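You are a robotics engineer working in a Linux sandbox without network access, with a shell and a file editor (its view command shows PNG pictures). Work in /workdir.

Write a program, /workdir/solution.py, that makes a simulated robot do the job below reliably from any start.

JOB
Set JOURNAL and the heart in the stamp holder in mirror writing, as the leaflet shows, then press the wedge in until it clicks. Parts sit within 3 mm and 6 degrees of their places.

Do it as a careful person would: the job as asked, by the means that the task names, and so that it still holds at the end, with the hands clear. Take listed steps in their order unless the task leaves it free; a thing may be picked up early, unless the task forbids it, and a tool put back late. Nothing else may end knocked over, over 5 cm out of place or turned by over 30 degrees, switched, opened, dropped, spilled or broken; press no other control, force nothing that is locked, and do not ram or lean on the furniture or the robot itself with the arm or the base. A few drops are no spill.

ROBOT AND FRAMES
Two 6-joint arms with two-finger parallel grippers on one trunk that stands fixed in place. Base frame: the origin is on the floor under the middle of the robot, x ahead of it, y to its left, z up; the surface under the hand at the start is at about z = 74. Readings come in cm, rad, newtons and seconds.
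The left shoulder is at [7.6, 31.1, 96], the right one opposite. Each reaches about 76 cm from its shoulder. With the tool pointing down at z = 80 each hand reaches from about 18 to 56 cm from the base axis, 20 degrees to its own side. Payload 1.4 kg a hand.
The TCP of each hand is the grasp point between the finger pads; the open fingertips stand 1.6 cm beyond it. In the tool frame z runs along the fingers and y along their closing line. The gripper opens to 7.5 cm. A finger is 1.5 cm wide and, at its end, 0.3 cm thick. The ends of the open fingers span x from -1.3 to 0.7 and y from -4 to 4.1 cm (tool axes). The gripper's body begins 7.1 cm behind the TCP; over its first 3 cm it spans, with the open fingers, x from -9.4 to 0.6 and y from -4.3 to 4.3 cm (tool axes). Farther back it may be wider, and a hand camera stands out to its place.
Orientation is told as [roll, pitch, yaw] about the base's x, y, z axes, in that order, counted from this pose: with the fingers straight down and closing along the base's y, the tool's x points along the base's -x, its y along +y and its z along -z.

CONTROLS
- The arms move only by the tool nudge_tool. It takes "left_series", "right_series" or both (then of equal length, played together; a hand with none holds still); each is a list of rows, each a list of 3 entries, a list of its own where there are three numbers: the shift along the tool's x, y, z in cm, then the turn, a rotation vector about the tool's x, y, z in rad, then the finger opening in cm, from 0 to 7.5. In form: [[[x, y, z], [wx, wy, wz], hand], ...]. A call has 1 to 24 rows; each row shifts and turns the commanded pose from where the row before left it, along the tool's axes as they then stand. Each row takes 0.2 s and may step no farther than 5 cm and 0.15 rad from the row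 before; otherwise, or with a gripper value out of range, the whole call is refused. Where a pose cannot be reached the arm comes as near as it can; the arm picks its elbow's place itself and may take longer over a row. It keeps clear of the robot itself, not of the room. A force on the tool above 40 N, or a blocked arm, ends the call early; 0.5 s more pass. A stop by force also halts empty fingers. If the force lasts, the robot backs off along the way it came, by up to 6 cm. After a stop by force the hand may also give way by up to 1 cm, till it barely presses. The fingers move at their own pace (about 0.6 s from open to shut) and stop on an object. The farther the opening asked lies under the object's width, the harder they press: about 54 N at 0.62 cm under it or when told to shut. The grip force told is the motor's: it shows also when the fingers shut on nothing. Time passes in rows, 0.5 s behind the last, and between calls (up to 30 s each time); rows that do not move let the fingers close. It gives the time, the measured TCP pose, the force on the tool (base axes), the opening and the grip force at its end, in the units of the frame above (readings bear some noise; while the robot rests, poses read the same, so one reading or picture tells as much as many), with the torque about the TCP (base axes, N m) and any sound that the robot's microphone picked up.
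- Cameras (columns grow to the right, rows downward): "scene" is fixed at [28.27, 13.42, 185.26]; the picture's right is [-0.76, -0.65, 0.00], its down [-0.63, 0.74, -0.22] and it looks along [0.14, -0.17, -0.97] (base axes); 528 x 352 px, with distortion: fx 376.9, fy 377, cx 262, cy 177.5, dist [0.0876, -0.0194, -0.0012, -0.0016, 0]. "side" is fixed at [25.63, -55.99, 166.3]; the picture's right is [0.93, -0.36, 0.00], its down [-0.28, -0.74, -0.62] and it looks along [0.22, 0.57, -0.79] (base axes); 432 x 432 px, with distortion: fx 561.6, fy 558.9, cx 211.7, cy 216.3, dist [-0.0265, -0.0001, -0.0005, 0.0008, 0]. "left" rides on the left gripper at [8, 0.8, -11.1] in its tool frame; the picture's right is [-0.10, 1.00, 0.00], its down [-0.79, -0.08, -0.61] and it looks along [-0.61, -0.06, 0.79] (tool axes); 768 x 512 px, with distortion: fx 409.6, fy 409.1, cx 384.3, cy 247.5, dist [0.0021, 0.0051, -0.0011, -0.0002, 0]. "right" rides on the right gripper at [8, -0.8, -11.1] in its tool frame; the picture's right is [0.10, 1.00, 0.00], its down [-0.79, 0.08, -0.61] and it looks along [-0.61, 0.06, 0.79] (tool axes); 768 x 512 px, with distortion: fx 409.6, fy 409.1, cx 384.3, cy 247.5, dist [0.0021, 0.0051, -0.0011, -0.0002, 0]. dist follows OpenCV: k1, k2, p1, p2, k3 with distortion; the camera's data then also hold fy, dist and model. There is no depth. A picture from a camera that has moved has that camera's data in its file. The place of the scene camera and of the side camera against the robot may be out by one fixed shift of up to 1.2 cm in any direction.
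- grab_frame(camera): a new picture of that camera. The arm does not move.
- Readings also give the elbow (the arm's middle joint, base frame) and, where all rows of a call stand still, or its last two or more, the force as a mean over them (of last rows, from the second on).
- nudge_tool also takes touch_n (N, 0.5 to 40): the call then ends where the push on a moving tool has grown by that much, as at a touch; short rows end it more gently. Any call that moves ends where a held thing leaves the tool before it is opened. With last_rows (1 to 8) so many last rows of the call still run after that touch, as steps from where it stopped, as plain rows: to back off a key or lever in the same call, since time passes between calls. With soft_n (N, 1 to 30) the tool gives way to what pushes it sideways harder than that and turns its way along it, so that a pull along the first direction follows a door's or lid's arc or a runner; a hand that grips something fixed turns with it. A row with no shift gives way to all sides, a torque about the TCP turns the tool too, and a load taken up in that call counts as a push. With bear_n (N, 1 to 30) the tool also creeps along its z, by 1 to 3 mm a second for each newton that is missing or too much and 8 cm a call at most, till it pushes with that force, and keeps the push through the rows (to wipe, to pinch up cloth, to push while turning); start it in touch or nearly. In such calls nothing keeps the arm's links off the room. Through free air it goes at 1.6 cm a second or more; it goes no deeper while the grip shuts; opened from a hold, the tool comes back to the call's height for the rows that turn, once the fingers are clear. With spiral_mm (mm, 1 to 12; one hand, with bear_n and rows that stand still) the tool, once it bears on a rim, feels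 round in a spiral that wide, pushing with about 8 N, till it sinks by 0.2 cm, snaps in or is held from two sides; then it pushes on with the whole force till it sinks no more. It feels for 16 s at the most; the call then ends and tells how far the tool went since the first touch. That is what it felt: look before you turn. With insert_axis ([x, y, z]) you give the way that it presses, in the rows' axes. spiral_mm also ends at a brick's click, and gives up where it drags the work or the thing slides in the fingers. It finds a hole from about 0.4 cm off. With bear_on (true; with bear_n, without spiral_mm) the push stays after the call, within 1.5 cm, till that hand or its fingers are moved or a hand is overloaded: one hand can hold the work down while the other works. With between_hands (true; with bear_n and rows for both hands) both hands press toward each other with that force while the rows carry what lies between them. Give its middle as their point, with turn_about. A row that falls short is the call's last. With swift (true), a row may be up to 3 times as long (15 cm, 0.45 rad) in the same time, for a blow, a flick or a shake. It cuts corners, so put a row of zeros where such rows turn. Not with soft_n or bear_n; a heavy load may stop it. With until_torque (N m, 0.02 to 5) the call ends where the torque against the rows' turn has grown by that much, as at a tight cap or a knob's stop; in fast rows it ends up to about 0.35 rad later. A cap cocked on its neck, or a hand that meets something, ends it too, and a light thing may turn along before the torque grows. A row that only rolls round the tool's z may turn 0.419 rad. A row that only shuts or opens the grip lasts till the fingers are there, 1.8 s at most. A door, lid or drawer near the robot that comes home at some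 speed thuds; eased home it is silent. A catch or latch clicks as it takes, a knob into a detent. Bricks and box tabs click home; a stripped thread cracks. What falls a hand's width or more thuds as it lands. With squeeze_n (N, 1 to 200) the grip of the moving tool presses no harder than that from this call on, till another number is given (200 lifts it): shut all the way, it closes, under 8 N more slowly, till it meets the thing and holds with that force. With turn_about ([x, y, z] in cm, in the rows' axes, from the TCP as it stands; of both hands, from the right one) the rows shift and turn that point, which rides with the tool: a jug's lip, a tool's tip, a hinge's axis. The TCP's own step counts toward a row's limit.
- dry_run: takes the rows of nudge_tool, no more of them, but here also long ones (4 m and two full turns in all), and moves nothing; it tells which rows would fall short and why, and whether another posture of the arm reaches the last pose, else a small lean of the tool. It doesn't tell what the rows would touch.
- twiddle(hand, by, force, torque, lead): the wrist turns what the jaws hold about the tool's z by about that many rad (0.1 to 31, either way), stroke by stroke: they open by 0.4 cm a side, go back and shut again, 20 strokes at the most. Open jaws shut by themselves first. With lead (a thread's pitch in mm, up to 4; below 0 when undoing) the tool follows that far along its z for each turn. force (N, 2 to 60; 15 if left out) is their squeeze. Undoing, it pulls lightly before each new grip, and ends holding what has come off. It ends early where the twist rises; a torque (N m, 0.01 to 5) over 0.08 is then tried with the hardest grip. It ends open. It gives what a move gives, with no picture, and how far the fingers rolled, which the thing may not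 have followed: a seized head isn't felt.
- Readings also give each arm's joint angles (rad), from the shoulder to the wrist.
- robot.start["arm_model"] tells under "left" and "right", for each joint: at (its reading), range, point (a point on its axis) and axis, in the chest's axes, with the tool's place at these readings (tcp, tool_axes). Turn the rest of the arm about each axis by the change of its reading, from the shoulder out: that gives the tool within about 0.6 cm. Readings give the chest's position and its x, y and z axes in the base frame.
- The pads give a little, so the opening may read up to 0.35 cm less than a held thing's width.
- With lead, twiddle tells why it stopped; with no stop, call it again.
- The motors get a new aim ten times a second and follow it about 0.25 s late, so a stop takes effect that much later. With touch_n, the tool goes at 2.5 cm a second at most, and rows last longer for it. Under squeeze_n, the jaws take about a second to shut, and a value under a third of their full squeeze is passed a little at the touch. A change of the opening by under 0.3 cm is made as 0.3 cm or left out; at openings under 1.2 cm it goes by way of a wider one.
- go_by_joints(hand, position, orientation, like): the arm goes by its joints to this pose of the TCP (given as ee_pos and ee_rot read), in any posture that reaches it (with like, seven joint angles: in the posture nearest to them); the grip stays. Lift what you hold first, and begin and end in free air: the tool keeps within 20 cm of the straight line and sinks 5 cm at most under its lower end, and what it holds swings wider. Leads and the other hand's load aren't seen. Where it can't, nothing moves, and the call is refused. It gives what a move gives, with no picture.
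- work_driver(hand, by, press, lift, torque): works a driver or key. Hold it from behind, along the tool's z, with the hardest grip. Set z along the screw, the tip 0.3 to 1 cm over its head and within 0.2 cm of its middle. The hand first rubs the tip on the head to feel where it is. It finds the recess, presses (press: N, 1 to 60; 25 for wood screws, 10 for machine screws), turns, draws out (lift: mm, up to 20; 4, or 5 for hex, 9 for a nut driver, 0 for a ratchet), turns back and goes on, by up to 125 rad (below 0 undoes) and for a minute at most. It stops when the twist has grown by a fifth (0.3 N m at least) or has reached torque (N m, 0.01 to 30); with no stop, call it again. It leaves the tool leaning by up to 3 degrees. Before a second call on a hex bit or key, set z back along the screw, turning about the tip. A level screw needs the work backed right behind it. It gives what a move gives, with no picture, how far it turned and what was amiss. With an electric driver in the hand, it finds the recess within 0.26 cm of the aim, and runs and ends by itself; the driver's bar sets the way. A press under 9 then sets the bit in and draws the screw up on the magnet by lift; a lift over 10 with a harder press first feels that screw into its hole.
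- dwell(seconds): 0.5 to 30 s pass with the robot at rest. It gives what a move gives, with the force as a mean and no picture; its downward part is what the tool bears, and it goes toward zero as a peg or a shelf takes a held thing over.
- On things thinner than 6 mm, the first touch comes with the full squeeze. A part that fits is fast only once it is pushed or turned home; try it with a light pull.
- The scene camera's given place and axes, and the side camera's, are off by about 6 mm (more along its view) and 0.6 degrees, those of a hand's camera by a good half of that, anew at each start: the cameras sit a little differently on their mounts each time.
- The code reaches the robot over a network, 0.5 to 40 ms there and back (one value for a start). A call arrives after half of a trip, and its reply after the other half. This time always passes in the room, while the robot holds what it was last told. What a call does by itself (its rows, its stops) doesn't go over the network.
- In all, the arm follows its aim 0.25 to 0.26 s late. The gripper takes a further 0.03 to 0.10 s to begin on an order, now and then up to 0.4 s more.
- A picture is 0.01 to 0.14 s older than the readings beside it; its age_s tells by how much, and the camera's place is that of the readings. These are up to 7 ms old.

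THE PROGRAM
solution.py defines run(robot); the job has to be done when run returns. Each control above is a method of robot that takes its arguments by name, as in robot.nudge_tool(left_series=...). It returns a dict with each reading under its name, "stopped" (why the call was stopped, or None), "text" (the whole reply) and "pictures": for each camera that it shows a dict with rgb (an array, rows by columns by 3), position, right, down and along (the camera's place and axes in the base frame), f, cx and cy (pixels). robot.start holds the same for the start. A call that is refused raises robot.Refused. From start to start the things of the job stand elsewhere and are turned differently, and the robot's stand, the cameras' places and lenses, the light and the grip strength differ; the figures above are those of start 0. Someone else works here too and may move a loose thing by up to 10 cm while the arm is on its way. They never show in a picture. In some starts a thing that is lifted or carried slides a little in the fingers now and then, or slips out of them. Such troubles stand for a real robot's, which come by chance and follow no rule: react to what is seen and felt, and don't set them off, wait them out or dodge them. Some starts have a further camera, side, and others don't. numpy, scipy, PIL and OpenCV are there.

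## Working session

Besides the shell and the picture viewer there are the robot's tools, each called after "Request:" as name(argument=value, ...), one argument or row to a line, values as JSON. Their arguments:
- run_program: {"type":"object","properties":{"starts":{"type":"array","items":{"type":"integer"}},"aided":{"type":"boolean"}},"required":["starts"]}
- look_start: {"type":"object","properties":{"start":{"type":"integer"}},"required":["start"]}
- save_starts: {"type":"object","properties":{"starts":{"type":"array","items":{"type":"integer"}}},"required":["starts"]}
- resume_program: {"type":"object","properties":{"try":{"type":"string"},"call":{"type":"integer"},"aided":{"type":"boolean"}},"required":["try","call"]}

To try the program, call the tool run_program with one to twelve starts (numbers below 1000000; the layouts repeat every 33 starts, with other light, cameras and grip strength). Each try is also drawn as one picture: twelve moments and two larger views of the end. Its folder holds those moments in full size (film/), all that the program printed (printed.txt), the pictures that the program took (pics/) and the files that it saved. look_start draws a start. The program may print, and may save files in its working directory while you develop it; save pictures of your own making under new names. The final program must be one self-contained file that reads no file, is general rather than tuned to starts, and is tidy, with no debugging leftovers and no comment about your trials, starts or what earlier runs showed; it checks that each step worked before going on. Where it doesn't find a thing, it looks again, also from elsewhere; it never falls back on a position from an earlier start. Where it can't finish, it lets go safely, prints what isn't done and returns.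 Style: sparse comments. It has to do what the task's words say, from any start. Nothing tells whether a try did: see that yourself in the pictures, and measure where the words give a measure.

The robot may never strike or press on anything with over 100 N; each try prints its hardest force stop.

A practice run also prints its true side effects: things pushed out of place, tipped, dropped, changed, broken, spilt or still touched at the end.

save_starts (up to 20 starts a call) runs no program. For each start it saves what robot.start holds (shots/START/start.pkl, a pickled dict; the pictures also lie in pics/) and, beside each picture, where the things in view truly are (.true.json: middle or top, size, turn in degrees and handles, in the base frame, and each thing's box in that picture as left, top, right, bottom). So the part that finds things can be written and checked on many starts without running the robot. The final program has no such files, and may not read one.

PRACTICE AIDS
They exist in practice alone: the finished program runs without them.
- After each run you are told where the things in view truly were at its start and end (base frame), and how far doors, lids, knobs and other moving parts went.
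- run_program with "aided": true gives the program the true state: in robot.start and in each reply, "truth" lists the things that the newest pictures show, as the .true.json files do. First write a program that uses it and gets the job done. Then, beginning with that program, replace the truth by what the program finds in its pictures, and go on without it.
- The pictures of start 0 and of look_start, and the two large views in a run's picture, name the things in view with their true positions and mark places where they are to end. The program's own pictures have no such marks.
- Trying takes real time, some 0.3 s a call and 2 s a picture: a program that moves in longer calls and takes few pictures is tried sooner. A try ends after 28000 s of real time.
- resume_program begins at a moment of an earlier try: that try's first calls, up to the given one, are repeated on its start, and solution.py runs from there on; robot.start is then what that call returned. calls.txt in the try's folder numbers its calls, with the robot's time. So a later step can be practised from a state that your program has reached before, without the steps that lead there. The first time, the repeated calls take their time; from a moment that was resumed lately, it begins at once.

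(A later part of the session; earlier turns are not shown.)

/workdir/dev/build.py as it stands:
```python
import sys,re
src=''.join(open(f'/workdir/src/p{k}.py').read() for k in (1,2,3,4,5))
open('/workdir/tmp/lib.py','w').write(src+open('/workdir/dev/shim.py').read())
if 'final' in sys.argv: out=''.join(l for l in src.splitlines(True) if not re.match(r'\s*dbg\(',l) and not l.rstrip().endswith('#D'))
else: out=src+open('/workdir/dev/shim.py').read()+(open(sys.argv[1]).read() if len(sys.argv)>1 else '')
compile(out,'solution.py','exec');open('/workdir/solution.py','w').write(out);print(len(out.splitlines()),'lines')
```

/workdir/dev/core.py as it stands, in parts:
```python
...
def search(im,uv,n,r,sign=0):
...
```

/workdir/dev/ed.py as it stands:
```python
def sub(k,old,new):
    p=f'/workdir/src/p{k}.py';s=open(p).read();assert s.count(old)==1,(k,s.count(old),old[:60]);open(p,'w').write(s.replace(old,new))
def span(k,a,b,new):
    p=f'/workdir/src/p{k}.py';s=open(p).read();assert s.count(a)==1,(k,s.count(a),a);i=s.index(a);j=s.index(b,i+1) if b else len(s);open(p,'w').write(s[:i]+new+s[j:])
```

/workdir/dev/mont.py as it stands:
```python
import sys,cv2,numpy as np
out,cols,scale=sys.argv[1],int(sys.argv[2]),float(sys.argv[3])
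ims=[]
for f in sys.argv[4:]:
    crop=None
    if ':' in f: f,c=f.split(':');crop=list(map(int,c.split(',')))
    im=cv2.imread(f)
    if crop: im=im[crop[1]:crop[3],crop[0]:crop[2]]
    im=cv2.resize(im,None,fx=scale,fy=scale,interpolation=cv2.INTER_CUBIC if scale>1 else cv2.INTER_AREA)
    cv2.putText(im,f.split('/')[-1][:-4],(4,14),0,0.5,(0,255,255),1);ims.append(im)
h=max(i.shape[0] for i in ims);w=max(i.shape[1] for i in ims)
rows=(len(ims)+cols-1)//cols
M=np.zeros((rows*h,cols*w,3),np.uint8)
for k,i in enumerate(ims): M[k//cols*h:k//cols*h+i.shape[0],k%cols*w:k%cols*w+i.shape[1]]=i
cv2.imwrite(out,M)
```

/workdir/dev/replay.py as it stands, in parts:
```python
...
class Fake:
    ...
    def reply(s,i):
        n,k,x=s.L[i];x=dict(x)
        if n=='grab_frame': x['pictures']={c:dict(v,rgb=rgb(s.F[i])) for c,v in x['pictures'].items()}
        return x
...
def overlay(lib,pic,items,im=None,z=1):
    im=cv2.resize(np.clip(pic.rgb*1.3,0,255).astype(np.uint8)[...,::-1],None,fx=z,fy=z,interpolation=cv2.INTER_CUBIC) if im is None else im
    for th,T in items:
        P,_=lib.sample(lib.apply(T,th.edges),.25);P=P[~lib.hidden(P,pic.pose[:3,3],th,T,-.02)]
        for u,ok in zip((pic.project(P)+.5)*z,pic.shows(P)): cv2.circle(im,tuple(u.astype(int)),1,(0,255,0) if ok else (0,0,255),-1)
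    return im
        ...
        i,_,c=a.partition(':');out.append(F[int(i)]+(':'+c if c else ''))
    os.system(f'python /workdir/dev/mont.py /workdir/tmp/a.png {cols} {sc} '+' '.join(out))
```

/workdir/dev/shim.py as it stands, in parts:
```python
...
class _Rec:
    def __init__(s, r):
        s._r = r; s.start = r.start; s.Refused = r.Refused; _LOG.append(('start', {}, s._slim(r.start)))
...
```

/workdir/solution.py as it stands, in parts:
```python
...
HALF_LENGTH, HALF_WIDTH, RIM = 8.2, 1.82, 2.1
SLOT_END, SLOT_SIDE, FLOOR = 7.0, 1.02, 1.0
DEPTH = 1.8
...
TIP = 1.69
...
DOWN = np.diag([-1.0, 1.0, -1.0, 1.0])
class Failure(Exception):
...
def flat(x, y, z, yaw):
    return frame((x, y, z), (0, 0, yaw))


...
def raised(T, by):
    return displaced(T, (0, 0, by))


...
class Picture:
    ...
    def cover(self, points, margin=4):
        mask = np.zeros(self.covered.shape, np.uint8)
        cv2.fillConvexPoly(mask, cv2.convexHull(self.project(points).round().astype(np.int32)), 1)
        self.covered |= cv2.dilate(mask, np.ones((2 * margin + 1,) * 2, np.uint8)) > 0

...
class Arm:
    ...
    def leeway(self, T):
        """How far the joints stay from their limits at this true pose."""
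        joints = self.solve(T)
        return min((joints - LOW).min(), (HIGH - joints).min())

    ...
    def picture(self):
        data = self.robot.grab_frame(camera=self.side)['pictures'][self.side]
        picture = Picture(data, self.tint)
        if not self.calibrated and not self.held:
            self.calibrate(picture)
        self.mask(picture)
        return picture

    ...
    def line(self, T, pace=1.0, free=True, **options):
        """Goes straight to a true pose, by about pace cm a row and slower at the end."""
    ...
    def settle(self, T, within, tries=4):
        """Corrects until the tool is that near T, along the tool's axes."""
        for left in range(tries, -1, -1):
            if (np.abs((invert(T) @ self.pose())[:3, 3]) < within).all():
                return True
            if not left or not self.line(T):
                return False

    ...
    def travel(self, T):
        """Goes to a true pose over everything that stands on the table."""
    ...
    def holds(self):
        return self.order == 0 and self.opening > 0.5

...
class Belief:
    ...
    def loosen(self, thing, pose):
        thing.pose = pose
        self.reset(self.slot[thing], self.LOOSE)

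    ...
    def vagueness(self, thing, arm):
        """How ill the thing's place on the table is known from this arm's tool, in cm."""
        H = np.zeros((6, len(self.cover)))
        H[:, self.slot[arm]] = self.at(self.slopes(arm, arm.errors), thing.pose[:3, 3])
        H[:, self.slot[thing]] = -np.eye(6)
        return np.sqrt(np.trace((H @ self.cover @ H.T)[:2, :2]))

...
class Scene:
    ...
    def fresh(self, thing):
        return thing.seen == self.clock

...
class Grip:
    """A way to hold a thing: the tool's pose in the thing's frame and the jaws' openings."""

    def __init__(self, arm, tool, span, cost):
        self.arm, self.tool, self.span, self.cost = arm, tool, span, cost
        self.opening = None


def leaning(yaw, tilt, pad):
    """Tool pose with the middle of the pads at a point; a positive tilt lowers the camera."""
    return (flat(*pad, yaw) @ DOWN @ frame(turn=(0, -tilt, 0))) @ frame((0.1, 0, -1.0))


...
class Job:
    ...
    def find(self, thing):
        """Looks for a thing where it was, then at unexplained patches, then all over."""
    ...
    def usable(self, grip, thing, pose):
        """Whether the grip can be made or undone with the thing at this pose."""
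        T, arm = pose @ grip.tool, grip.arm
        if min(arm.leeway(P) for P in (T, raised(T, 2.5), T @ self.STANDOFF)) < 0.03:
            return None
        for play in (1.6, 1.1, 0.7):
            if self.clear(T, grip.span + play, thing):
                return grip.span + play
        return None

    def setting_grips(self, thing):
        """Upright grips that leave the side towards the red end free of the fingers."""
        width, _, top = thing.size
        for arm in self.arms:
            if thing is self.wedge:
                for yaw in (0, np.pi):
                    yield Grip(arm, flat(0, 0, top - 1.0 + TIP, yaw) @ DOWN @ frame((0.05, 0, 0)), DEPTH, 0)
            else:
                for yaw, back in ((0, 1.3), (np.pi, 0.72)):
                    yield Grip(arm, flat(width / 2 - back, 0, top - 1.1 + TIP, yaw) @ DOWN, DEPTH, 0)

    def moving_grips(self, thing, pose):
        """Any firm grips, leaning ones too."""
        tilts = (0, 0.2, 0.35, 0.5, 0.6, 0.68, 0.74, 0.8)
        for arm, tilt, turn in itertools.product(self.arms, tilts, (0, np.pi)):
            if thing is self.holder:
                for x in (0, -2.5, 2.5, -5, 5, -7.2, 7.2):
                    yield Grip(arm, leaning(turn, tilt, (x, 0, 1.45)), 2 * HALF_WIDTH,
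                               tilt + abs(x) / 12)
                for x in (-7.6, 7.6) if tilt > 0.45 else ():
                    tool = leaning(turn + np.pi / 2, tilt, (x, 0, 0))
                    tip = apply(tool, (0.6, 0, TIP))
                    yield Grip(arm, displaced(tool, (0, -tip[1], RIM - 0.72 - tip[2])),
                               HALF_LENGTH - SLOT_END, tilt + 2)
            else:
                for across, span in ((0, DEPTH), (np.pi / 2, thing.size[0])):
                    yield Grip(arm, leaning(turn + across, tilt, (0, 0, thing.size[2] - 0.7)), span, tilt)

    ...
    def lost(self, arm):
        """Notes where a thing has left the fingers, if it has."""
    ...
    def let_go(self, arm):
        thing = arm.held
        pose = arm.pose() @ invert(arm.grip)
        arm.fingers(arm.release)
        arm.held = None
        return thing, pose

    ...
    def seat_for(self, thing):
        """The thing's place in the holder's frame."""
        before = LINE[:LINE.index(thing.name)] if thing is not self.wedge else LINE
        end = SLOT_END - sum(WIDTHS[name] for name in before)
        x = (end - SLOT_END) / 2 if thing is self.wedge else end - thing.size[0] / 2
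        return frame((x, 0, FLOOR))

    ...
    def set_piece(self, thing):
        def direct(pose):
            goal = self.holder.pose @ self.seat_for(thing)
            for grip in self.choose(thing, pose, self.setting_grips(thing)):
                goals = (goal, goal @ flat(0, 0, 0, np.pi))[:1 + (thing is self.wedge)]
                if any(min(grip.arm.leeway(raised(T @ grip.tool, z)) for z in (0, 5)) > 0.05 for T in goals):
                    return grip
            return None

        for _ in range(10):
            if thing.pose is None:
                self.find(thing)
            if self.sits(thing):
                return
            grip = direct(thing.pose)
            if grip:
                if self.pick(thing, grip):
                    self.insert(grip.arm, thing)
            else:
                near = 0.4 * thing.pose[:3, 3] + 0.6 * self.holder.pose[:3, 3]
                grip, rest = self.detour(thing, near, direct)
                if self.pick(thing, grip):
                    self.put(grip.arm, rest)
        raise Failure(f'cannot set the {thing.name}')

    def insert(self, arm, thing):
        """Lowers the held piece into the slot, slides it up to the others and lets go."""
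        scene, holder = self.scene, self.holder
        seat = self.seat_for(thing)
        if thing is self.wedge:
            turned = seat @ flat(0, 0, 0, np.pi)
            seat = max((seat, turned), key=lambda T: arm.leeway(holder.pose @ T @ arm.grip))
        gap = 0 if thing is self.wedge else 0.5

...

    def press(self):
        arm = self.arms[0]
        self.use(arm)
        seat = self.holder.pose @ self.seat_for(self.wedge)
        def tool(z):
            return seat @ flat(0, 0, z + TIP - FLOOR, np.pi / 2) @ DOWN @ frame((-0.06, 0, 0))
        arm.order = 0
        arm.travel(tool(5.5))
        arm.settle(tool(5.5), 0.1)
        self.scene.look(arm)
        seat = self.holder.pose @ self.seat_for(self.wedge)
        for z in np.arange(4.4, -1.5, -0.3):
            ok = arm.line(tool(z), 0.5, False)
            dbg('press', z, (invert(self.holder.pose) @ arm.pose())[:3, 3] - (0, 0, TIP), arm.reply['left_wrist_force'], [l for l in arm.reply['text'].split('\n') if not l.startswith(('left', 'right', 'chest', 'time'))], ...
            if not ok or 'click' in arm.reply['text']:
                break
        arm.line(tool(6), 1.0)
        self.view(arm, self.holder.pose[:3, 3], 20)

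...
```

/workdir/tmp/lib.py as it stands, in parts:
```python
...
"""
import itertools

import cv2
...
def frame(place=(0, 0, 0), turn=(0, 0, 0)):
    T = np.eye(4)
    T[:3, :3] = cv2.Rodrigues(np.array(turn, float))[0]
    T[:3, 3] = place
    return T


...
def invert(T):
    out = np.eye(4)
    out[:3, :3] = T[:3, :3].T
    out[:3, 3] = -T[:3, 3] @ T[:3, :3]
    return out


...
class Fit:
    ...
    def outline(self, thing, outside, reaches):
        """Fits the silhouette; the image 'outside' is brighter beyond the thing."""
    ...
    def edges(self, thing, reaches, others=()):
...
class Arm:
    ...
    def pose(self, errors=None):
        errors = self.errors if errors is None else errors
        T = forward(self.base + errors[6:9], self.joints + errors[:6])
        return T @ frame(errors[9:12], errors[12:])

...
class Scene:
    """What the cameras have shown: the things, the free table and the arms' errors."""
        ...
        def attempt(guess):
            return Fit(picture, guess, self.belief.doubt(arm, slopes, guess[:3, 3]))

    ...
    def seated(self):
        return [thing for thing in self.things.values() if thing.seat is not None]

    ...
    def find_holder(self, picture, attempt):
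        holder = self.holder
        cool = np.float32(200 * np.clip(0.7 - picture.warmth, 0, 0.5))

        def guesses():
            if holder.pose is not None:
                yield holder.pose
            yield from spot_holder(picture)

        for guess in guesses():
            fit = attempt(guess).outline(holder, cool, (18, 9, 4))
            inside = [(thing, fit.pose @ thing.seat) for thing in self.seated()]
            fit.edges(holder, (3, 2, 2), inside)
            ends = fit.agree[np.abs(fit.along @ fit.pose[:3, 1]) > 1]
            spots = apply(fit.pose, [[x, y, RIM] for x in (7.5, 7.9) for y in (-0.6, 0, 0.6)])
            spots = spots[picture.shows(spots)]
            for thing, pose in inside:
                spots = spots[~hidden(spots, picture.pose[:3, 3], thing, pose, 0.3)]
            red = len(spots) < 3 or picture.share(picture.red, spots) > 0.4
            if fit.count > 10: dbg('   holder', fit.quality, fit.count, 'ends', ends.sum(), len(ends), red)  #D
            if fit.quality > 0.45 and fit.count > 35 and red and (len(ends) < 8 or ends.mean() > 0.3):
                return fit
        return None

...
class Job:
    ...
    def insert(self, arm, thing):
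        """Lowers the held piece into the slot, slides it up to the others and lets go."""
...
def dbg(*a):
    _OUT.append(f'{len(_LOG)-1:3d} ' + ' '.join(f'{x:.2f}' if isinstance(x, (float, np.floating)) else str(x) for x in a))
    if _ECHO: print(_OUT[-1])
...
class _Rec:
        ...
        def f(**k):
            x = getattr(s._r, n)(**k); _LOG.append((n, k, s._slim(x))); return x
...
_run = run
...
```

```bash
cd /workdir; awk '$1>=108' runs/012_start8/dbg.txt | grep -v ends | cut -c1-170 | head -90
```

```text
110  look right ho0.7 J@6.52,0.05 O@5.00,-0.02 U@3.34,0.04 R@1.54,0.04 w [-0.   -0.   -0.01]
110 sits R [-0.14  0.04  0.    0.    0.    0.  ]
110 PICK N left [44.56 20.1  74.42] -1.55 tilt 0.00 span 1.80 at [-0.46  0.    3.09]
113  look left ho0.9 N0.9 E0.8  w [ 0.01 -0.   -0.03]
116  at grip [ 0.06  0.02 -0.04]
117  shut 1.70 [ 0.09 -0.06  0.04]
119   hand N 0.86 28 [-0.09  0.02 -0.01  0.    0.01  0.  ]
119  look left ho0.5  w [-0.    0.   -0.01]
119 INSERT N [-3.24 -0.07  4.67  0.    0.    0.  ] 0.05
124   hand N 0.79 28 [ 0.01 -0.   -0.01 -0.    0.   -0.  ]
124  look left   w [0. 0. 0.]
124   hover [-0.65 -0.09  2.76] [-0.66 -0.09  2.75 -0.01  0.01 -0.  ]
125   low [-0.52  0.04  2.4   0.   -0.    0.  ]
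126   down [-0.49  0.05  1.66  0.   -0.    0.  ] [-0.1, -0.9, 0.6]
127   deep [-0.56  0.05  1.14  0.    0.    0.  ] 1.05
129   slid [ 0.19  0.02  1.24 -0.    0.    0.  ] [-1.5, 2.8, 0.9]
133  look left ho0.8 J@6.36,0.03 O@4.84,0.01 U@3.18,0.06 R@1.52,0.04 N@-0.21,0.03 w [-0.  0. -0.]
133 sits N [-0.23  0.03  0.    0.    0.    0.01]
133 PICK A left [50.44 25.78 74.39] -1.54 tilt 0.00 span 1.80 at [-0.52  0.    3.09]
135  look left A0.9 L0.9 E0.8  w [-0.01 -0.02 -0.01]
137  at grip [ 0.04 -0.14  0.05]
138  shut 1.70 [-0.1  -0.16  0.04]
140   hand A 0.76 25 [-0.04 -0.   -0.01 -0.    0.01  0.  ]
140  look left ho0.6  w [-0.   -0.   -0.01]
140 INSERT A [-1.61 -0.23  4.72 -0.    0.   -0.  ] 0.05
143   hand A 0.84 25 [ 0.01 -0.    0.   -0.    0.    0.  ]
143  look left ho0.5  w [-0.07 -0.01 -0.04]
143   hover [-0.53  0.02  3.56] [-0.35 -0.01  3.6   0.    0.   -0.01]
144   low [-0.36  0.05  3.49  0.   -0.   -0.  ]
148   down [-0.59  0.2   2.92  0.01  0.01  0.  ] [-3.7, 2.3, 26.8]
149   down [-0.93  0.21  0.87  0.01  0.03 -0.  ] [1.2, -2.4, 17.6]
150   deep [-0.95  0.29  0.86  0.01  0.03  0.  ] 1.05
153   slid [-0.79  0.21  0.83  0.01  0.05 -0.  ] [-0.6, 1.3, 15.9]
157  look left ho0.7 J@6.34,0.06 O@4.83,-0.01 U@3.11,0.05 R@1.47,0.05 A@-3.06,0.05 w [-0.   -0.    0.01]
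157 sits A [-1.46  0.05  0.    0.    0.    0.  ]
157 PICK A right [27.35 -0.06 75.03] -1.57 tilt 0.00 span 1.80 at [0.07 0.   3.09]
160  look right ho0.8 A@-2.86,0.06 w [ 0.03 -0.01  0.  ]
162  at grip [ 0.09  0.1  -0.04]
163  shut 1.70 [0.15 0.09 0.03]
165   hand A 0.65 34 [-0.1  -0.04 -0.    0.    0.01 -0.  ]
165  look right ho0.9 J@6.38,0.01 O@4.88,0.03 w [ 0.   -0.    0.01]
165 INSERT A [ 4.87  0.    4.74 -0.   -0.01  0.  ] 0.05
168   hand A 0.71 34 [-0.01 -0.   -0.    0.    0.   -0.  ]
168  look right ho0.9 U@3.28,-0.03 R@1.65,0.00 w [ 0.02 -0.07  0.02]
168   hover [-0.49  0.04  2.77] [-0.43  0.25  2.76  0.   -0.   -0.01]
169   low [-0.48  0.16  2.61  0.   -0.   -0.  ]
173   down [-0.46  0.15  2.49  0.   -0.   -0.  ] [0.7, 0.8, 10.3]
174   down [-0.53  0.1   2.55  0.01  0.   -0.  ] [1.0, 0.5, 9.9]
175   down [-0.5   0.21  2.53  0.01  0.   -0.  ] [1.2, 2.2, 10.5]
176   down [-0.55  0.15  2.53  0.01  0.   -0.  ] [0.1, -0.1, 9.5]
177   hand A 0.59 34 [-0.  0. -0.  0. -0. -0.]
177  look right ho0.7 U@3.33,-0.00 R@1.69,0.03 w [ 0.04 -0.07  0.01]
177   stuck [-0.48  0.19  2.55  0.01  0.   -0.  ]
179   hand A 0.86 36 [ 0.05  0.02 -0.01  0.    0.01 -0.  ]
179  look right ho0.8 J@6.39,0.07 O@4.89,0.02 w [ 0. -0.  0.]
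179 INSERT A [ 4.8  -0.35  4.12 -0.   -0.   -0.  ] 0.05
184   hand A 0.57 35 [-0.01 -0.01 -0.    0.   -0.   -0.  ]
184  look right ho0.7 U@3.28,-0.04 R@1.64,-0.01 w [ 0.02 -0.04  0.01]
184   hover [-0.34 -0.1   2.61] [-0.29  0.03  2.61 -0.   -0.   -0.  ]
185   low [-0.46  0.06  2.65 -0.   -0.    0.  ]
188   down [-0.45  0.07  2.53  0.   -0.   -0.  ] [-0.3, -0.1, 9.9]
189   down [-0.54  0.03  2.58  0.01  0.    0.  ] [-0.7, -0.2, 9.2]
190   down [-0.55  0.09  2.6   0.01  0.   -0.  ] [0.7, -0.7, 8.6]
191   down [-0.57  0.1   2.59  0.01  0.   -0.  ] [-0.4, -0.8, 8.0]
192   hand A 0.63 35 [-0.01  0.   -0.01  0.   -0.    0.  ]
192  look right ho0.8 U@3.31,-0.02 R@1.68,0.01 w [ 0.06 -0.01  0.02]
192   stuck [-0.47  0.06  2.58  0.01  0.   -0.  ]
194   hand A 0.86 35 [ 0.03 -0.02 -0.01  0.    0.01 -0.  ]
194  look right ho0.8 J@6.41,0.05 O@4.91,0.01 w [0.   0.   0.01]
194 INSERT A [ 4.36 -0.    4.21  0.01  0.01  0.  ] 0.05
197   hand A 0.50 34 [-0.01 -0.01 -0.    0.   -0.   -0.  ]
197  look right ho0.6 U@3.29,-0.02 R@1.66,0.01 w [ 0.02 -0.03  0.01]
197   hover [-0.39 -0.09  2.65] [-0.33 -0.01  2.65 -0.   -0.   -0.  ]
198   low [-0.38 -0.03  2.6  -0.   -0.   -0.  ]
202   down [-0.44  0.01  2.53 -0.   -0.   -0.  ] [-1.5, -0.9, 10.6]
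203   down [-0.47  0.04  2.55 -0.   -0.   -0.  ] [-1.6, -2.9, 10.2]
204   down [-0.47  0.04  2.55 -0.   -0.   -0.  ] [-0.6, 0.2, 10.1]
205   down [-0.52 -0.02  2.55 -0.   -0.    0.  ] [-1.1, -1.0, 11.3]
206   hand A 0.61 33 [-0.02 -0.03 -0.    0.   -0.   -0.  ]
206  look right ho0.7 U@3.32,-0.01 R@1.61,0.02 w [ 0.03 -0.03  0.  ]
206   stuck [-0.48  0.03  2.57 -0.   -0.    0.  ]
208   hand A 0.85 34 [ 0.03  0.   -0.01  0.    0.    0.  ]
208  look right ho0.8 J@6.39,0.05 O@4.89,0.00 w [ 0.   -0.    0.01]
208 INSERT A [4.51 0.01 3.91 0.01 0.01 0.  ] 0.05
212   hand A 0.63 35 [-0.01  0.02 -0.    0.   -0.    0.  ]
212  look right ho0.7 U@3.28,-0.03 R@1.65,0.00 w [ 0.03 -0.03  0.02]
212   hover [-0.53 -0.    2.68] [-0.47  0.06  2.66 -0.   -0.   -0.  ]
213   low [-0.49 -0.01  2.62  0.   -0.   -0.  ]
215   down [-0.52  0.01  2.58  0.   -0.   -0.  ] [0.7, -0.8, 9.5]
216   down [-0.52  0.02  2.58  0.   -0.    0.  ] [-0.3, -0.6, 8.3]
```

```bash
cd /workdir; cat > tmp/v.py <<'EOF'
import sys; sys.path[:0]=['dev','tmp']
from replay import *
import lib
run=sys.argv[1]; want=[int(a) for a in sys.argv[2].split(',')]; crop=[int(a) for a in sys.argv[3].split(',')] if len(sys.argv)>3 else [0,0,768,512]
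z=float(sys.argv[4]) if len(sys.argv)>4 else 1
F=Fake(run,max(want)); ims=[]
look=lib.Scene.look
def lk(s,arm,*a,**k):
    p=look(s,arm,*a,**k)
    if F.i in want:
        items=[(t,t.pose) for t in s.things.values() if t.pose is not None and t is not arm.held]
        if arm.held: items.append((arm.held,arm.pose()@lib.invert(arm.grip)))
        im=overlay(lib,p,items,z=z); x0,y0,x1,y1=[int(c*z) for c in crop]; im=im[y0:y1,x0:x1].copy()
        cv2.putText(im,str(F.i),(4,14),0,.5,(0,255,255)); ims.append(im)
    return p
lib.Scene.look=lk
try: lib._run(F)
except End as e: print('end',e)
n=int(sys.argv[5]) if len(sys.argv)>5 else 2
while len(ims)%n: ims.append(ims[0]*0)
cv2.imwrite('tmp/a.png',np.vstack([np.hstack(ims[i:i+n]) for i in range(0,len(ims),n)]))
EOF
cp tmp/v.py dev/ov.py; time python dev/ov.py 012 133,140,143,157 234,0,534,380 1.6 4;  awk '$1>=139 && $1<=143' runs/012_start8/dbg.txt
```

```text
end 158
140   hand A 0.76 25 [-0.04 -0.   -0.01 -0.    0.01  0.  ]
140    holder 0.56 165 ends 13 30 True
140  look left ho0.6  w [-0.   -0.   -0.01]
140 INSERT A [-1.61 -0.23  4.72 -0.    0.   -0.  ] 0.05
143   hand A 0.84 25 [ 0.01 -0.    0.   -0.    0.    0.  ]
143    holder 0.54 147 ends 9 27 True
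143  look left ho0.5  w [-0.07 -0.01 -0.04]
143   hover [-0.53  0.02  3.56] [-0.35 -0.01  3.6   0.    0.   -0.01]
real	0m6.467s
user	0m10.856s
sys	0m0.459s
```

View /workdir/tmp/a.png

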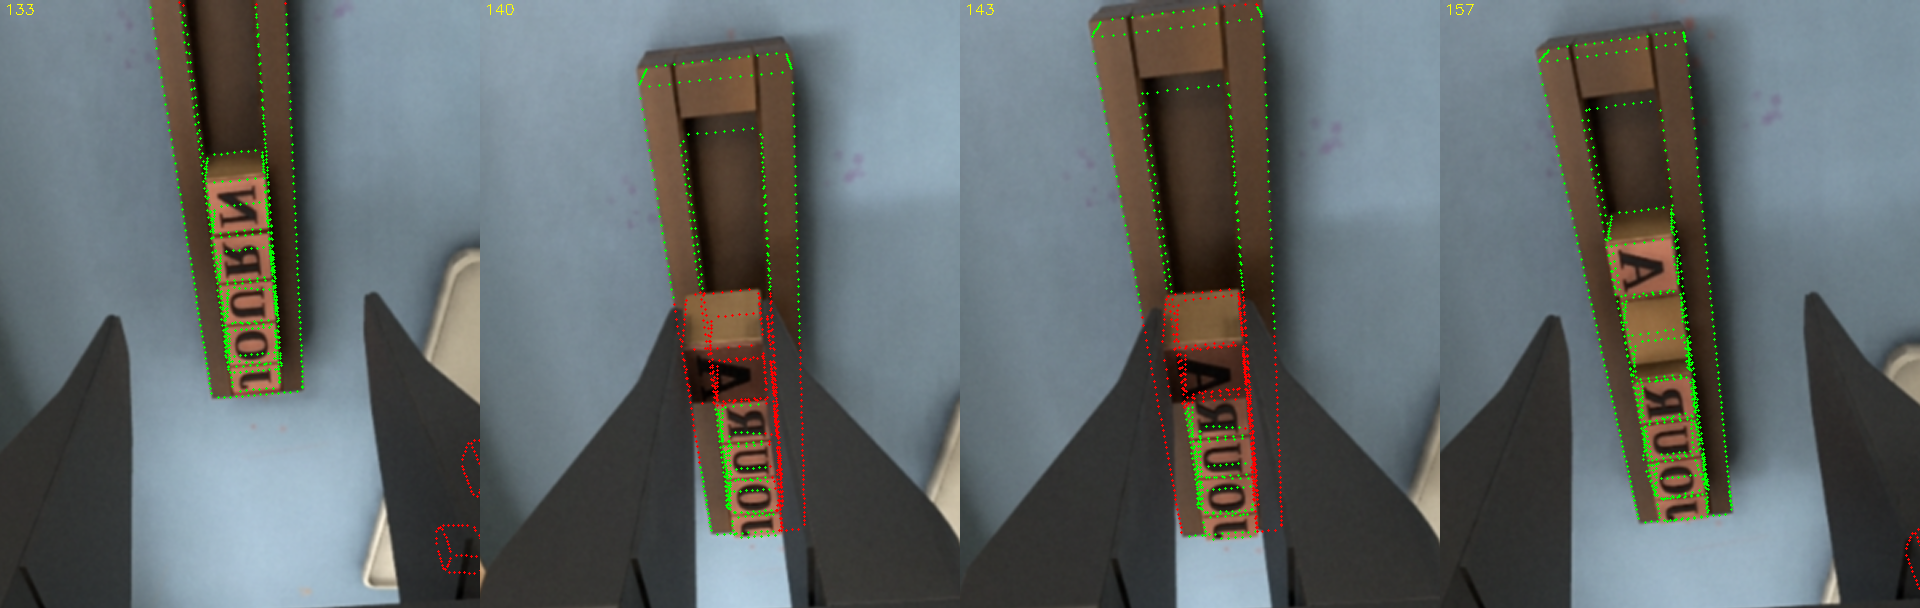

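```bash
cd /workdir; cat > tmp/e.py <<'EOF'
import sys; sys.path.insert(0,'dev')
from ed import *
span(4,"            fit = attempt(guess).outline(holder, cool, (18, 9, 4))","            ends = fit.agree",
"""            rough = attempt(guess).outline(holder, cool, (18, 9, 4))
            if rough.quality < 0.25:
                continue
            fits = []
            for shift in (0, -0.25, 0.25, -0.5, 0.5):
                fit = copy.copy(rough)
                fit.pose = rough.pose @ frame((shift, 0, 0))
                inside = [(thing, fit.pose @ thing.seat) for thing in self.seated()]
                fits.append(fit.edges(holder, (3, 2, 2), inside))
            fit = max(fits, key=lambda fit: fit.quality)
            if rough.count > 10: dbg('   rough', rough.quality, np.array([f.quality for f in fits]), np.array([(invert(rough.pose) @ f.pose)[0, 3] for f in fits]))  #D
""")
sub(1,"import itertools\n","import copy\nimport itertools\n")
EOF
python tmp/e.py; python dev/build.py
cat > dev/looks.py <<'EOF'
"""re-run the recorded calls' pictures with the current lib, ignoring the program's own flow"""
EOF
cat > tmp/r.py <<'EOF'
import sys; sys.path[:0]=['dev','tmp']
from replay import *
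import lib
F=Fake(sys.argv[1]); d=lib.dbg
lib.dbg=lambda *a: d(F.i,*a)
try: lib._run(F)
except End as e: print('end',e)
import re
print('\n'.join(l[4:] for l in lib._OUT if re.search(sys.argv[2],l)))
EOF
cp tmp/r.py dev/r.py; python dev/r.py 012 'rough|ends'
```

```text
1474 lines
end 42
5    rough 0.96 [0.81 0.64 0.63 0.67 0.68] [-0.03  0.69  0.7  -0.38  0.24]
5    holder 0.81 188 ends 21 21 True
7    rough 1.00 [0.88 0.88 0.51 0.6  0.5 ] [ 0.08  0.08  0.91 -0.38  0.56]
7    holder 0.88 51 ends 16 19 True
9    rough 1.00 [1. 1. 1. 1. 1.] [-0.03 -0.03 -0.03 -0.03 -0.03]
9    holder 1.00 21 ends 0 0 True
12    rough 1.00 [0.84 0.85 0.84 0.54 0.52] [0.73 0.74 0.73 0.13 0.96]
12    holder 0.85 93 ends 27 28 True
14    rough 1.00 [0.44 0.44 0.44 0.45 0.44] [0.5 0.5 0.5 0.5 0.5]
14    holder 0.45 130 ends 0 0 True
16    rough 0.75 [0.82 0.83 0.83 0.58 0.61] [ 0.11  0.11  0.11 -0.21  0.7 ]
16    holder 0.83 102 ends 23 28 True
18    rough 1.00 [0.54 0.54 0.54 0.54 0.46] [0.26 0.26 0.25 0.26 0.7 ]
18    holder 0.54 287 ends 22 23 True
31    rough 0.93 [0.82 0.82 0.81 0.82 0.75] [0.06 0.06 0.06 0.06 0.89]
31    holder 0.82 283 ends 23 23 True
34    rough 1.00 [0.79 0.79 0.64 0.66 0.65] [-0.38 -0.38 -0.08 -0.85  0.17]
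34    holder 0.79 251 ends 27 28 True
39    rough 0.87 [0.62 0.76 0.61 0.8  0.54] [ 0.05 -0.37 -0.18 -0.37  0.17]
39    holder 0.80 203 ends 48 49 True
```

```bash
cd /workdir; cat > tmp/e.py <<'EOF'
import sys; sys.path.insert(0,'dev')
from ed import *
span(5,"    def __init__(self, arm, tool, span, cost):","def leaning",
"""    def __init__(self, arm, tool, span, cost, turn=0.0):
        self.arm, self.tool, self.span, self.cost = arm, tool, span, cost
        self.turn = flat(0, 0, 0, turn)
        self.opening = None


""")
span(5,"        width, _, top = thing.size\n","    def moving_grips",
"""        width, _, top = thing.size
        for arm, turn in itertools.product(self.arms, (0, np.pi)[:1 + (thing is self.wedge)]):
            for yaw, back in ((0, 1.3), (np.pi, 0.72)):
                tool = flat(width / 2 - back, 0, max(top - 1.1, 1.3) + TIP, yaw) @ DOWN
                yield Grip(arm, flat(0, 0, 0, turn) @ tool, DEPTH, 0.2 * (yaw == 0), turn)

""")
span(5,"                goals = (goal, goal @","                    return grip",
"""                T = goal @ grip.turn @ grip.tool
                if min(grip.arm.leeway(raised(T, z)) for z in (0, 5)) > 0.05:
""")
sub(5,"self.insert(grip.arm, thing)","self.insert(thing, grip)")
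span(5,"    def insert(self, arm, thing):","    def press(self):",'''    def insert(self, thing, grip):
        """Lowers the held piece into the slot, slides it up to the others and lets go."""
        scene, holder, arm = self.scene, self.holder, grip.arm
        home = self.seat_for(thing)[0, 3]

        def tool(x, height):
            return holder.pose @ frame((x, 0, height)) @ grip.turn @ arm.grip

        def standing():
            return (invert(holder.pose) @ arm.pose() @ invert(arm.grip))[:3, 3]

        def lower(x, height, pace):
            arm.line(tool(x, height), pace, False)
            dbg('  lower', height, standing() - (x, 0, height), arm.reply[arm.side + '_wrist_force'])
            return standing()[2] < height + 0.27 and arm.holds()

        for _ in range(5):
            # From here the end of the holder on the camera's side is in the picture.
            held = grip.turn @ arm.grip
            scene.belief.loosen(holder, holder.pose)
            arm.travel(tool(-np.sign(held[0, 0]) * -3.6 - held[0, 3], RIM + 2.6))
            if self.lost(arm):
                return
            scene.look(arm)
            dbg('INSERT', thing.name, standing(), scene.belief.vagueness(holder, arm))
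            if not scene.fresh(holder) or scene.belief.vagueness(holder, arm) > 0.3:
                self.find(holder)
                continue
            front = min([SLOT_END] + [other.seat[0, 3] - other.size[0] / 2 for other in scene.seated()])
            x = max(front - thing.size[0] / 2 - 0.9, (front - SLOT_END) / 2)
            arm.line(tool(x, RIM + 2.0), 1.5)
            arm.settle(tool(x, RIM + 2.0), (0.12, 0.15, 0.3), 3)
            if lower(x, RIM + 0.65, 0.4):
                scene.look(arm)
                dbg('  hover', standing() - (x, 0, 0))
                arm.line(tool(x, RIM + 0.3), 0.2)
                arm.settle(tool(x, RIM + 0.25), (0.15, 0.06, 0.3), 3)
                if any(lower(x, RIM - 0.45, 0.25) for _ in range(3)):
                    break
            if self.lost(arm):
                return
        else:
            raise Failure(f'the {thing.name} does not go into the slot')
        depth = max(FLOOR + 0.1, RIM + 0.25 - (arm.grip[2, 3] - TIP))
        lower(x, depth, 0.3)
        for _ in range(3 * (thing is not self.wedge)):
            arm.line(tool(home + 0.12, depth), 0.25, False)
            if standing()[0] > home:
                break
        dbg('  slid', standing() - (home, 0, 0), arm.reply[arm.side + '_wrist_force'])
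        if self.lost(arm):
            return
        self.let_go(arm)
        thing.seat = frame((home, 0, FLOOR))
        scene.belief.loosen(holder, holder.pose)
        T = arm.pose()
        arm.line(raised(T, 1.6), 0.6)
        arm.order = 5.5
        arm.line(T @ self.STANDOFF, 1.5)
        scene.look(arm)

''')
sub(5,"-np.sign(held[0, 0]) * -3.6 - held[0, 3]","np.sign(held[0, 0]) * 3.6 - held[0, 3]")
EOF
python tmp/e.py; grep -n "lookout" runs/012_start8/solution.py; cat >> dev/shim.py <<'EOF'
_SNAP = {}
_look0 = Scene.look
def _look(s, arm, *a, **k):
    _SNAP[len(_LOG)] = dict(side=arm.side, clock=s.clock, cover=s.belief.cover.astype(np.float32),
        arms=[{n: (getattr(getattr(x, n), 'name', None) if n == 'held' else copy.copy(getattr(x, n))) for n in vars(x) if n not in ('robot', 'reply')} for x in s.belief.arms],
        things={n: {m: getattr(t, m) for m in vars(t) if m not in ('edges', 'boxes', 'corners', 'size', 'name')} for n, t in s.things.items()})
    return _look0(s, arm, *a, **k)
Scene.look = _look
_run1 = run
def run(robot):
    _run1(robot); _pk.dump(_SNAP, open('snap.pkl', 'wb'))
EOF
python dev/build.py
```

```text
1342:            lookout = np.sign((seat @ arm.grip)[0, 0]) * 3.6 - (seat @ arm.grip)[0, 3]
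1344:            arm.travel(tool(-lookout, RIM + 2.6))
1475 lines
```

Request:
run_program(
  starts=[8],
)

```text
start 8: the program ran to its end; ended at 388 s after 270 calls; force stops 0; side effects: none; picture: runs/013_start8/film.png
truly, at the start (base frame, cm): stamp holder middle [51.2, 0.3, 75.0], turned -165.0 degrees; letter j block middle [50.6, 14.1, 75.6], turned -89.0 degrees; letter o block middle [44.6, 14.0, 75.6], turned -89.0 degrees; letter u block middle [38.5, -11.0, 75.6], turned -99.0 degrees; letter r block middle [44.4, -11.9, 75.6], turned -99.0 degrees; letter n block middle [44.4, 19.5, 75.6], turned -89.0 degrees; letter a block middle [50.3, 25.1, 75.6], turned -89.0 degrees; letter l block middle [44.3, 25.0, 75.6], turned -89.0 degrees; heart block middle [37.6, -16.4, 75.6], turned -99.0 degrees; locking wedge middle [36.7, -21.8, 75.5], turned -99.0 degrees; white type tray middle [40.5, -16.9, 74.4], turned -99.0 degrees; grey type tray middle [47.4, 19.5, 74.4], turned -89.0 degrees; letter s block middle [43.5, -17.4, 75.6], turned -99.0 degrees; letter e block middle [50.4, 19.6, 75.6], turned -89.0 degrees; letter t block middle [42.6, -22.8, 75.6], turned -99.0 degrees
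truly, at the end (base frame, cm): stamp holder middle [27.3, -1.4, 75.0], turned -90.0 degrees; letter j block middle [27.3, -7.7, 76.2], turned -90.0 degrees; letter o block middle [27.3, -6.3, 76.2], turned -90.0 degrees; letter u block middle [27.3, -4.6, 76.2], turned -90.0 degrees; letter r block middle [27.3, -3.0, 76.2], turned -90.0 degrees; letter n block middle [27.3, -1.3, 76.2], turned -90.0 degrees; letter a block middle [27.3, 0.3, 76.2], turned -90.0 degrees; letter l block middle [27.4, 1.8, 76.2], turned -91.0 degrees; heart block middle [27.3, 3.3, 76.2], turned -91.0 degrees; locking wedge middle [27.3, 4.9, 76.2], turned -91.0 degrees; letter t block middle [42.6, -22.8, 75.6], turned -99.0 degrees; white type tray middle [40.5, -16.9, 74.4], turned -99.0 degrees; letter s block middle [43.5, -17.4, 75.6], turned -99.0 degrees; grey type tray middle [47.4, 19.5, 74.4], turned -89.0 degrees; letter e block middle [50.4, 19.6, 75.6], turned -89.0 degrees
done
calls 271 real 283
```

```bash
cd /workdir; grep -v -e ends -e rough runs/013_start8/dbg.txt | awk '$1>=165' | cut -c1-210
```

```text
165  at grip [-0.   -0.09 -0.03]
166  shut 1.70 [-0.   -0.09 -0.03]
168   hand L 0.52 23 [-0.16  0.   -0.    0.    0.01  0.  ]
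168  look left ho0.8  w [ 0.   -0.    0.01]
168 INSERT L [-2.56  0.06  4.74] 0.04
170   lower 2.75 [-0.07  0.04  0.02] [-0.5, 0.3, 0.8]
171   hand L 0.70 23 [-0.01 -0.    0.    0.    0.   -0.  ]
171  look left ho0.8  w [ 0.   -0.03 -0.  ]
171   hover [-0.06 -0.03  2.78]
173   lower 1.65 [-0.2  -0.09  0.02] [0.2, 0.9, 0.8]
174   lower 1.10 [-0.14 -0.08  0.01] [0.5, 1.2, 3.2]
177   slid [-0.08 -0.03  1.15] [0.8, -1.3, 0.6]
181  look left ho0.8 J@6.51,0.02 O@5.00,-0.01 U@3.35,0.02 R@1.70,0.05 N@0.05,0.01 A@-1.74,0.11 L@-3.19,0.01 w [-0.  0. -0.]
181 sits L [-0.08  0.01  0.    0.    0.    0.02]
181 PICK heart right [ 37.7  -16.17  74.39] -1.74 tilt 0.00 span 1.80 at [0.04 0.   3.09]
184  look right ho0.5 he0.7 S0.8 J@6.42,0.07 O@4.89,-0.08 U@3.21,-0.09 w [-0.02 -0.   -0.06]
186  at grip [ 0.01 -0.01 -0.07]
187  shut 1.70 [-0.01 -0.02 -0.  ]
189   hand heart 0.74 35 [-0.21 -0.04 -0.01 -0.    0.01 -0.  ]
189  look right ho0.9 J@6.36,0.05 O@4.93,0.03 w [-0.    0.    0.02]
189 INSERT heart [ 3.56 -0.    4.63] 0.05
192   lower 2.75 [-0.04  0.06  0.08] [-0.6, -0.6, 0.7]
193   hand heart 0.75 36 [ 0.01  0.02 -0.    0.    0.    0.  ]
193  look right ho0.9 N@0.07,0.04 A@-1.69,0.07 w [ 0.   -0.01  0.02]
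193   hover [-0.04  0.06  2.81]
196   lower 1.65 [-0.1   0.1   0.11] [0.1, 0.7, 0.6]
197   lower 1.10 [-0.12  0.11  0.1 ] [0.8, 0.5, -0.5]
200   slid [-0.15  0.05  1.14] [1.3, 3.3, 1.3]
204  look right ho0.9 A@-1.69,0.04 L@-3.22,0.03 heart@-4.81,0.03 w [-0.   -0.   -0.01]
204 sits heart [-0.21  0.03  0.    0.    0.    0.  ]
204 PICK wedge right [ 36.84 -21.65  74.41] 1.42 tilt 0.00 span 1.80 at [ 0.02 -0.    2.99]
206  look right T0.7 we0.9  w [-0.06  0.02 -0.03]
209  at grip [-0.02  0.05 -0.02]
210  shut 1.66 [0.06 0.15 0.06]
212   hand wedge 0.30 40 [ 0.3  -0.04  0.   -0.   -0.   -0.  ]
212  look right ho0.8 J@6.39,0.04 O@4.89,0.04 w [-0.    0.    0.01]
212 INSERT wedge [ 3.69 -0.04  4.64] 0.05
214   lower 2.75 [-0.07  0.02  0.13] [0.4, -0.7, 0.5]
215   hand wedge 0.50 38 [ 0.12 -0.   -0.   -0.   -0.    0.  ]
215  look right ho1.0 A@-2.18,0.10 L@-3.68,0.02 w [-0.01 -0.02  0.01]
215   hover [-0.11  0.09  2.86]
217   lower 1.65 [-0.15  0.11  0.52] [0.9, 1.1, 3.8]
218   lower 1.65 [-0.15  0.11  0.52] [0.3, 2.2, 3.5]
219   lower 1.65 [-0.15  0.11  0.52] [0.2, -1.0, 3.0]
221   hand wedge 0.29 31 [-0.27  0.    0.   -0.    0.    0.  ]
221  look right ho0.9 J@6.36,0.02 O@4.92,0.01 w [0.   0.   0.01]
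221 INSERT wedge [ 3.59 -0.17  4.73] 0.05
223   lower 2.75 [-0.06  0.14  0.22] [0.9, 0.0, 0.5]
224   hand wedge 0.28 36 [-0.    0.03 -0.    0.   -0.    0.  ]
224  look right ho0.7 A@-2.27,0.09 L@-3.76,0.02 w [-0.05 -0.05  0.01]
224   hover [-0.22  0.32  2.94]
227   lower 1.65 [-0.14  0.07  0.72] [0.5, 2.1, 4.6]
228   lower 1.65 [-0.16  0.09  0.72] [0.3, 1.2, 4.3]
229   lower 1.65 [-0.21  0.17  0.77] [-3.5, -5.9, 3.9]
231   hand wedge 0.34 35 [ 0.05 -0.04  0.   -0.    0.   -0.  ]
231  look right ho0.8 J@6.37,0.04 O@4.86,-0.03 w [-0. -0. -0.]
231 INSERT wedge [ 3.72 -0.01  4.78] 0.05
233   lower 2.75 [0.08 0.05 0.03] [0.2, 0.4, 0.0]
234   hand wedge 0.39 31 [-0.19  0.02 -0.   -0.   -0.    0.  ]
234  look right ho0.7 A@-1.82,0.05 L@-3.32,0.05 w [-0.   -0.06  0.  ]
234   hover [0.07 0.25 2.78]
238   lower 1.65 [ 0.08 -0.11 -0.03] [0.8, 0.1, -0.2]
239   lower 1.10 [ 0.12 -0.02  0.09] [-1.2, -0.8, 2.4]
239   slid [ 0.01 -0.02  1.19] [-1.2, -0.8, 2.4]
243  look right ho0.9 E0.7 A@-1.61,0.05 L@-3.13,-0.02 heart@-4.65,-0.01 w [ 0.02 -0.03 -0.01]
243 sits wedge [0. 0. 0. 0. 0. 0.]
246  look left ho0.7 J@6.45,0.02 O@5.02,0.01 U@3.32,-0.00 R@1.68,0.05 N@0.04,0.04 A@-1.61,0.03 L@-3.12,0.02 heart@-4.57,0.00 w [ 0.    0.01 -0.02]
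247 press 4.40 [-6.25  0.11  4.36] [-0.1, -1.1, 0.4] [] ['stopped', 'text', 'pictures']
248 press 4.10 [-6.33  0.01  4.02] [-0.3, 0.9, 0.4] [] ['stopped', 'text', 'pictures']
249 press 3.80 [-6.2   0.11  3.77] [-0.6, 0.2, 1.1] [] ['stopped', 'text', 'pictures']
250 press 3.50 [-6.18  0.12  3.5 ] [0.0, -0.6, 1.7] [] ['stopped', 'text', 'pictures']
251 press 3.20 [-6.17  0.14  3.49] [0.6, 0.1, 2.2] [] ['stopped', 'text', 'pictures']
252 press 2.90 [-6.08  0.09  3.46] [-0.4, 0.6, 5.6] [] ['stopped', 'text', 'pictures']
253 press 2.60 [-6.1   0.18  3.46] [-0.9, -0.2, 6.7] [] ['stopped', 'text', 'pictures']
254 press 2.30 [-6.13  0.14  3.43] [-0.8, -0.4, 8.6] [] ['stopped', 'text', 'pictures']
255 press 2.00 [-6.11  0.06  3.37] [0.1, 0.5, 8.6] [] ['stopped', 'text', 'pictures']
256 press 1.70 [-6.1   0.12  3.37] [-0.1, 2.0, 12.0] [] ['stopped', 'text', 'pictures']
257 press 1.40 [-5.98  0.13  3.34] [-1.8, 0.7, 12.9] [] ['stopped', 'text', 'pictures']
258 press 1.10 [-5.94  0.08  3.31] [-0.6, 0.8, 13.4] [] ['stopped', 'text', 'pictures']
259 press 0.80 [-5.88  0.11  3.22] [0.0, -0.5, 17.4] [] ['stopped', 'text', 'pictures']
260 press 0.50 [-5.76  0.13  3.22] [0.4, 2.1, 19.0] [] ['stopped', 'text', 'pictures']
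261 press 0.20 [-5.75  0.08  3.2 ] [-2.1, 4.2, 21.0] [] ['stopped', 'text', 'pictures']
262 press -0.10 [-5.7   0.11  3.17] [-1.0, 2.6, 19.7] [] ['stopped', 'text', 'pictures']
263 press -0.40 [-5.71  0.14  3.17] [0.2, 2.6, 23.3] [] ['stopped', 'text', 'pictures']
264 press -0.70 [-5.61  0.16  3.19] [-0.1, 3.0, 24.9] [] ['stopped', 'text', 'pictures']
265 press -1.00 [-5.62  0.12  3.14] [-0.3, 2.4, 25.7] [] ['stopped', 'text', 'pictures']
266 press -1.30 [-5.54  0.11  3.15] [-0.3, 3.7, 27.6] [] ['stopped', 'text', 'pictures']
269  look left ho0.9 J@6.38,0.03 O@4.87,-0.04 U@3.23,0.01 R@1.59,0.00 N@-0.05,0.06 A@-1.69,0.05 L@-3.19,0.04 w [-0.01 -0.    0.03]
```

View /workdir/runs/013_start8/film.png

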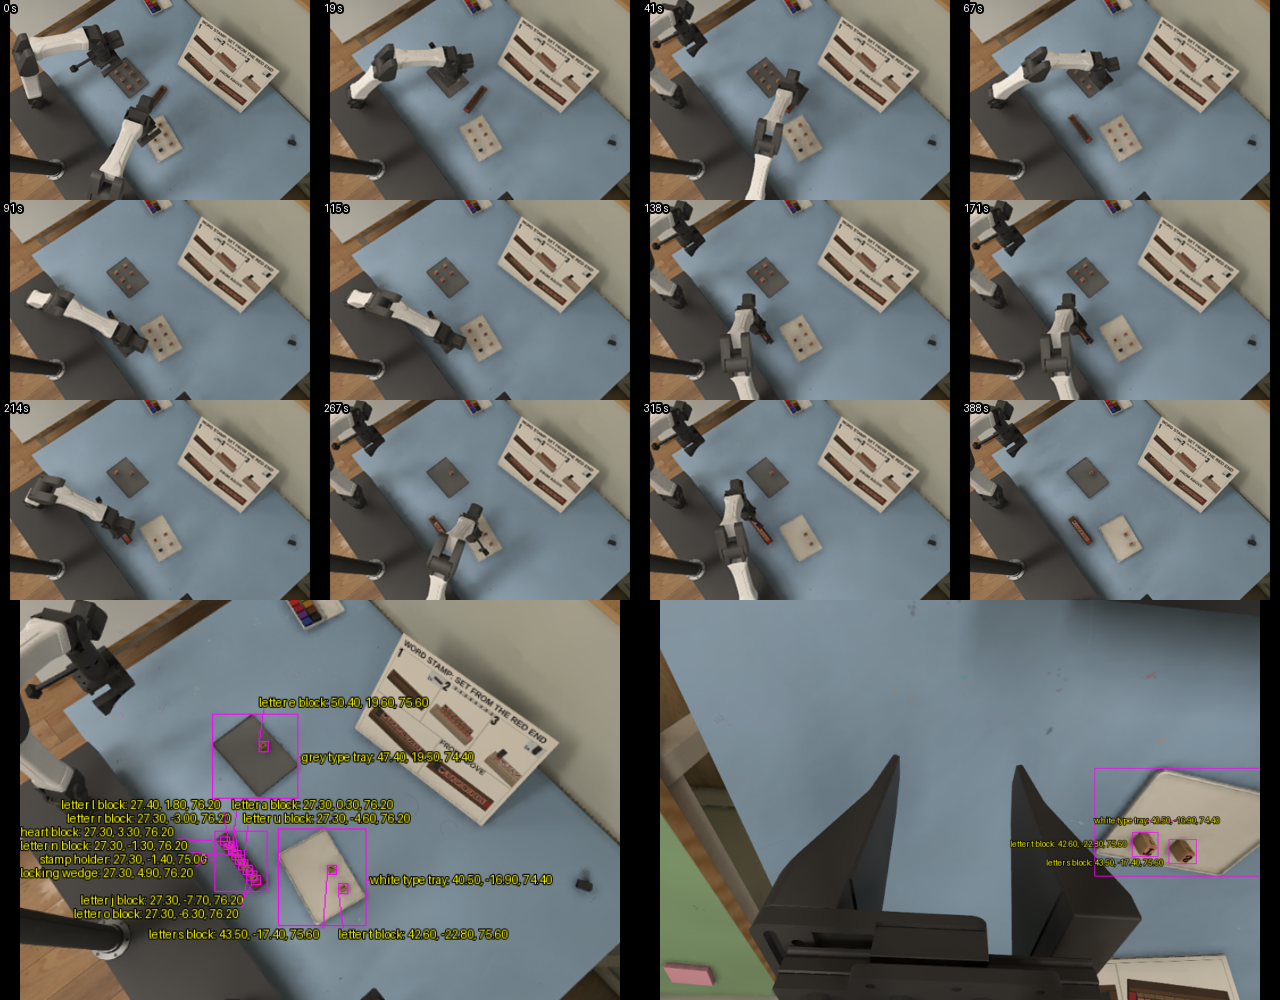

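```bash
cd /workdir; python dev/ov.py 013 212,215,221,224,234,243 264,60,504,360 2.2 3;  awk '$1>=211 && $1<=216' runs/013_start8/dbg.txt
```

```text
end 244
212   hand wedge 0.30 40 [ 0.3  -0.04  0.   -0.   -0.   -0.  ]
212    rough 0.94 [0.85 0.62 0.55 0.62 0.58] [ 0.1  -0.09  0.34 -0.4   0.54]
212    holder 0.85 112 ends 37 41 True
212  look right ho0.8 J@6.39,0.04 O@4.89,0.04 w [-0.    0.    0.01]
212 INSERT wedge [ 3.69 -0.04  4.64] 0.05
214   lower 2.75 [-0.07  0.02  0.13] [0.4, -0.7, 0.5]
215   hand wedge 0.50 38 [ 0.12 -0.   -0.   -0.   -0.    0.  ]
215    rough 0.88 [1.   1.   0.98 0.98 0.83] [0.48 0.2  0.72 0.37 0.64]
215    holder 1.00 50 ends 0 0 True
215  look right ho1.0 A@-2.18,0.10 L@-3.68,0.02 w [-0.01 -0.02  0.01]
215   hover [-0.11  0.09  2.86]
```

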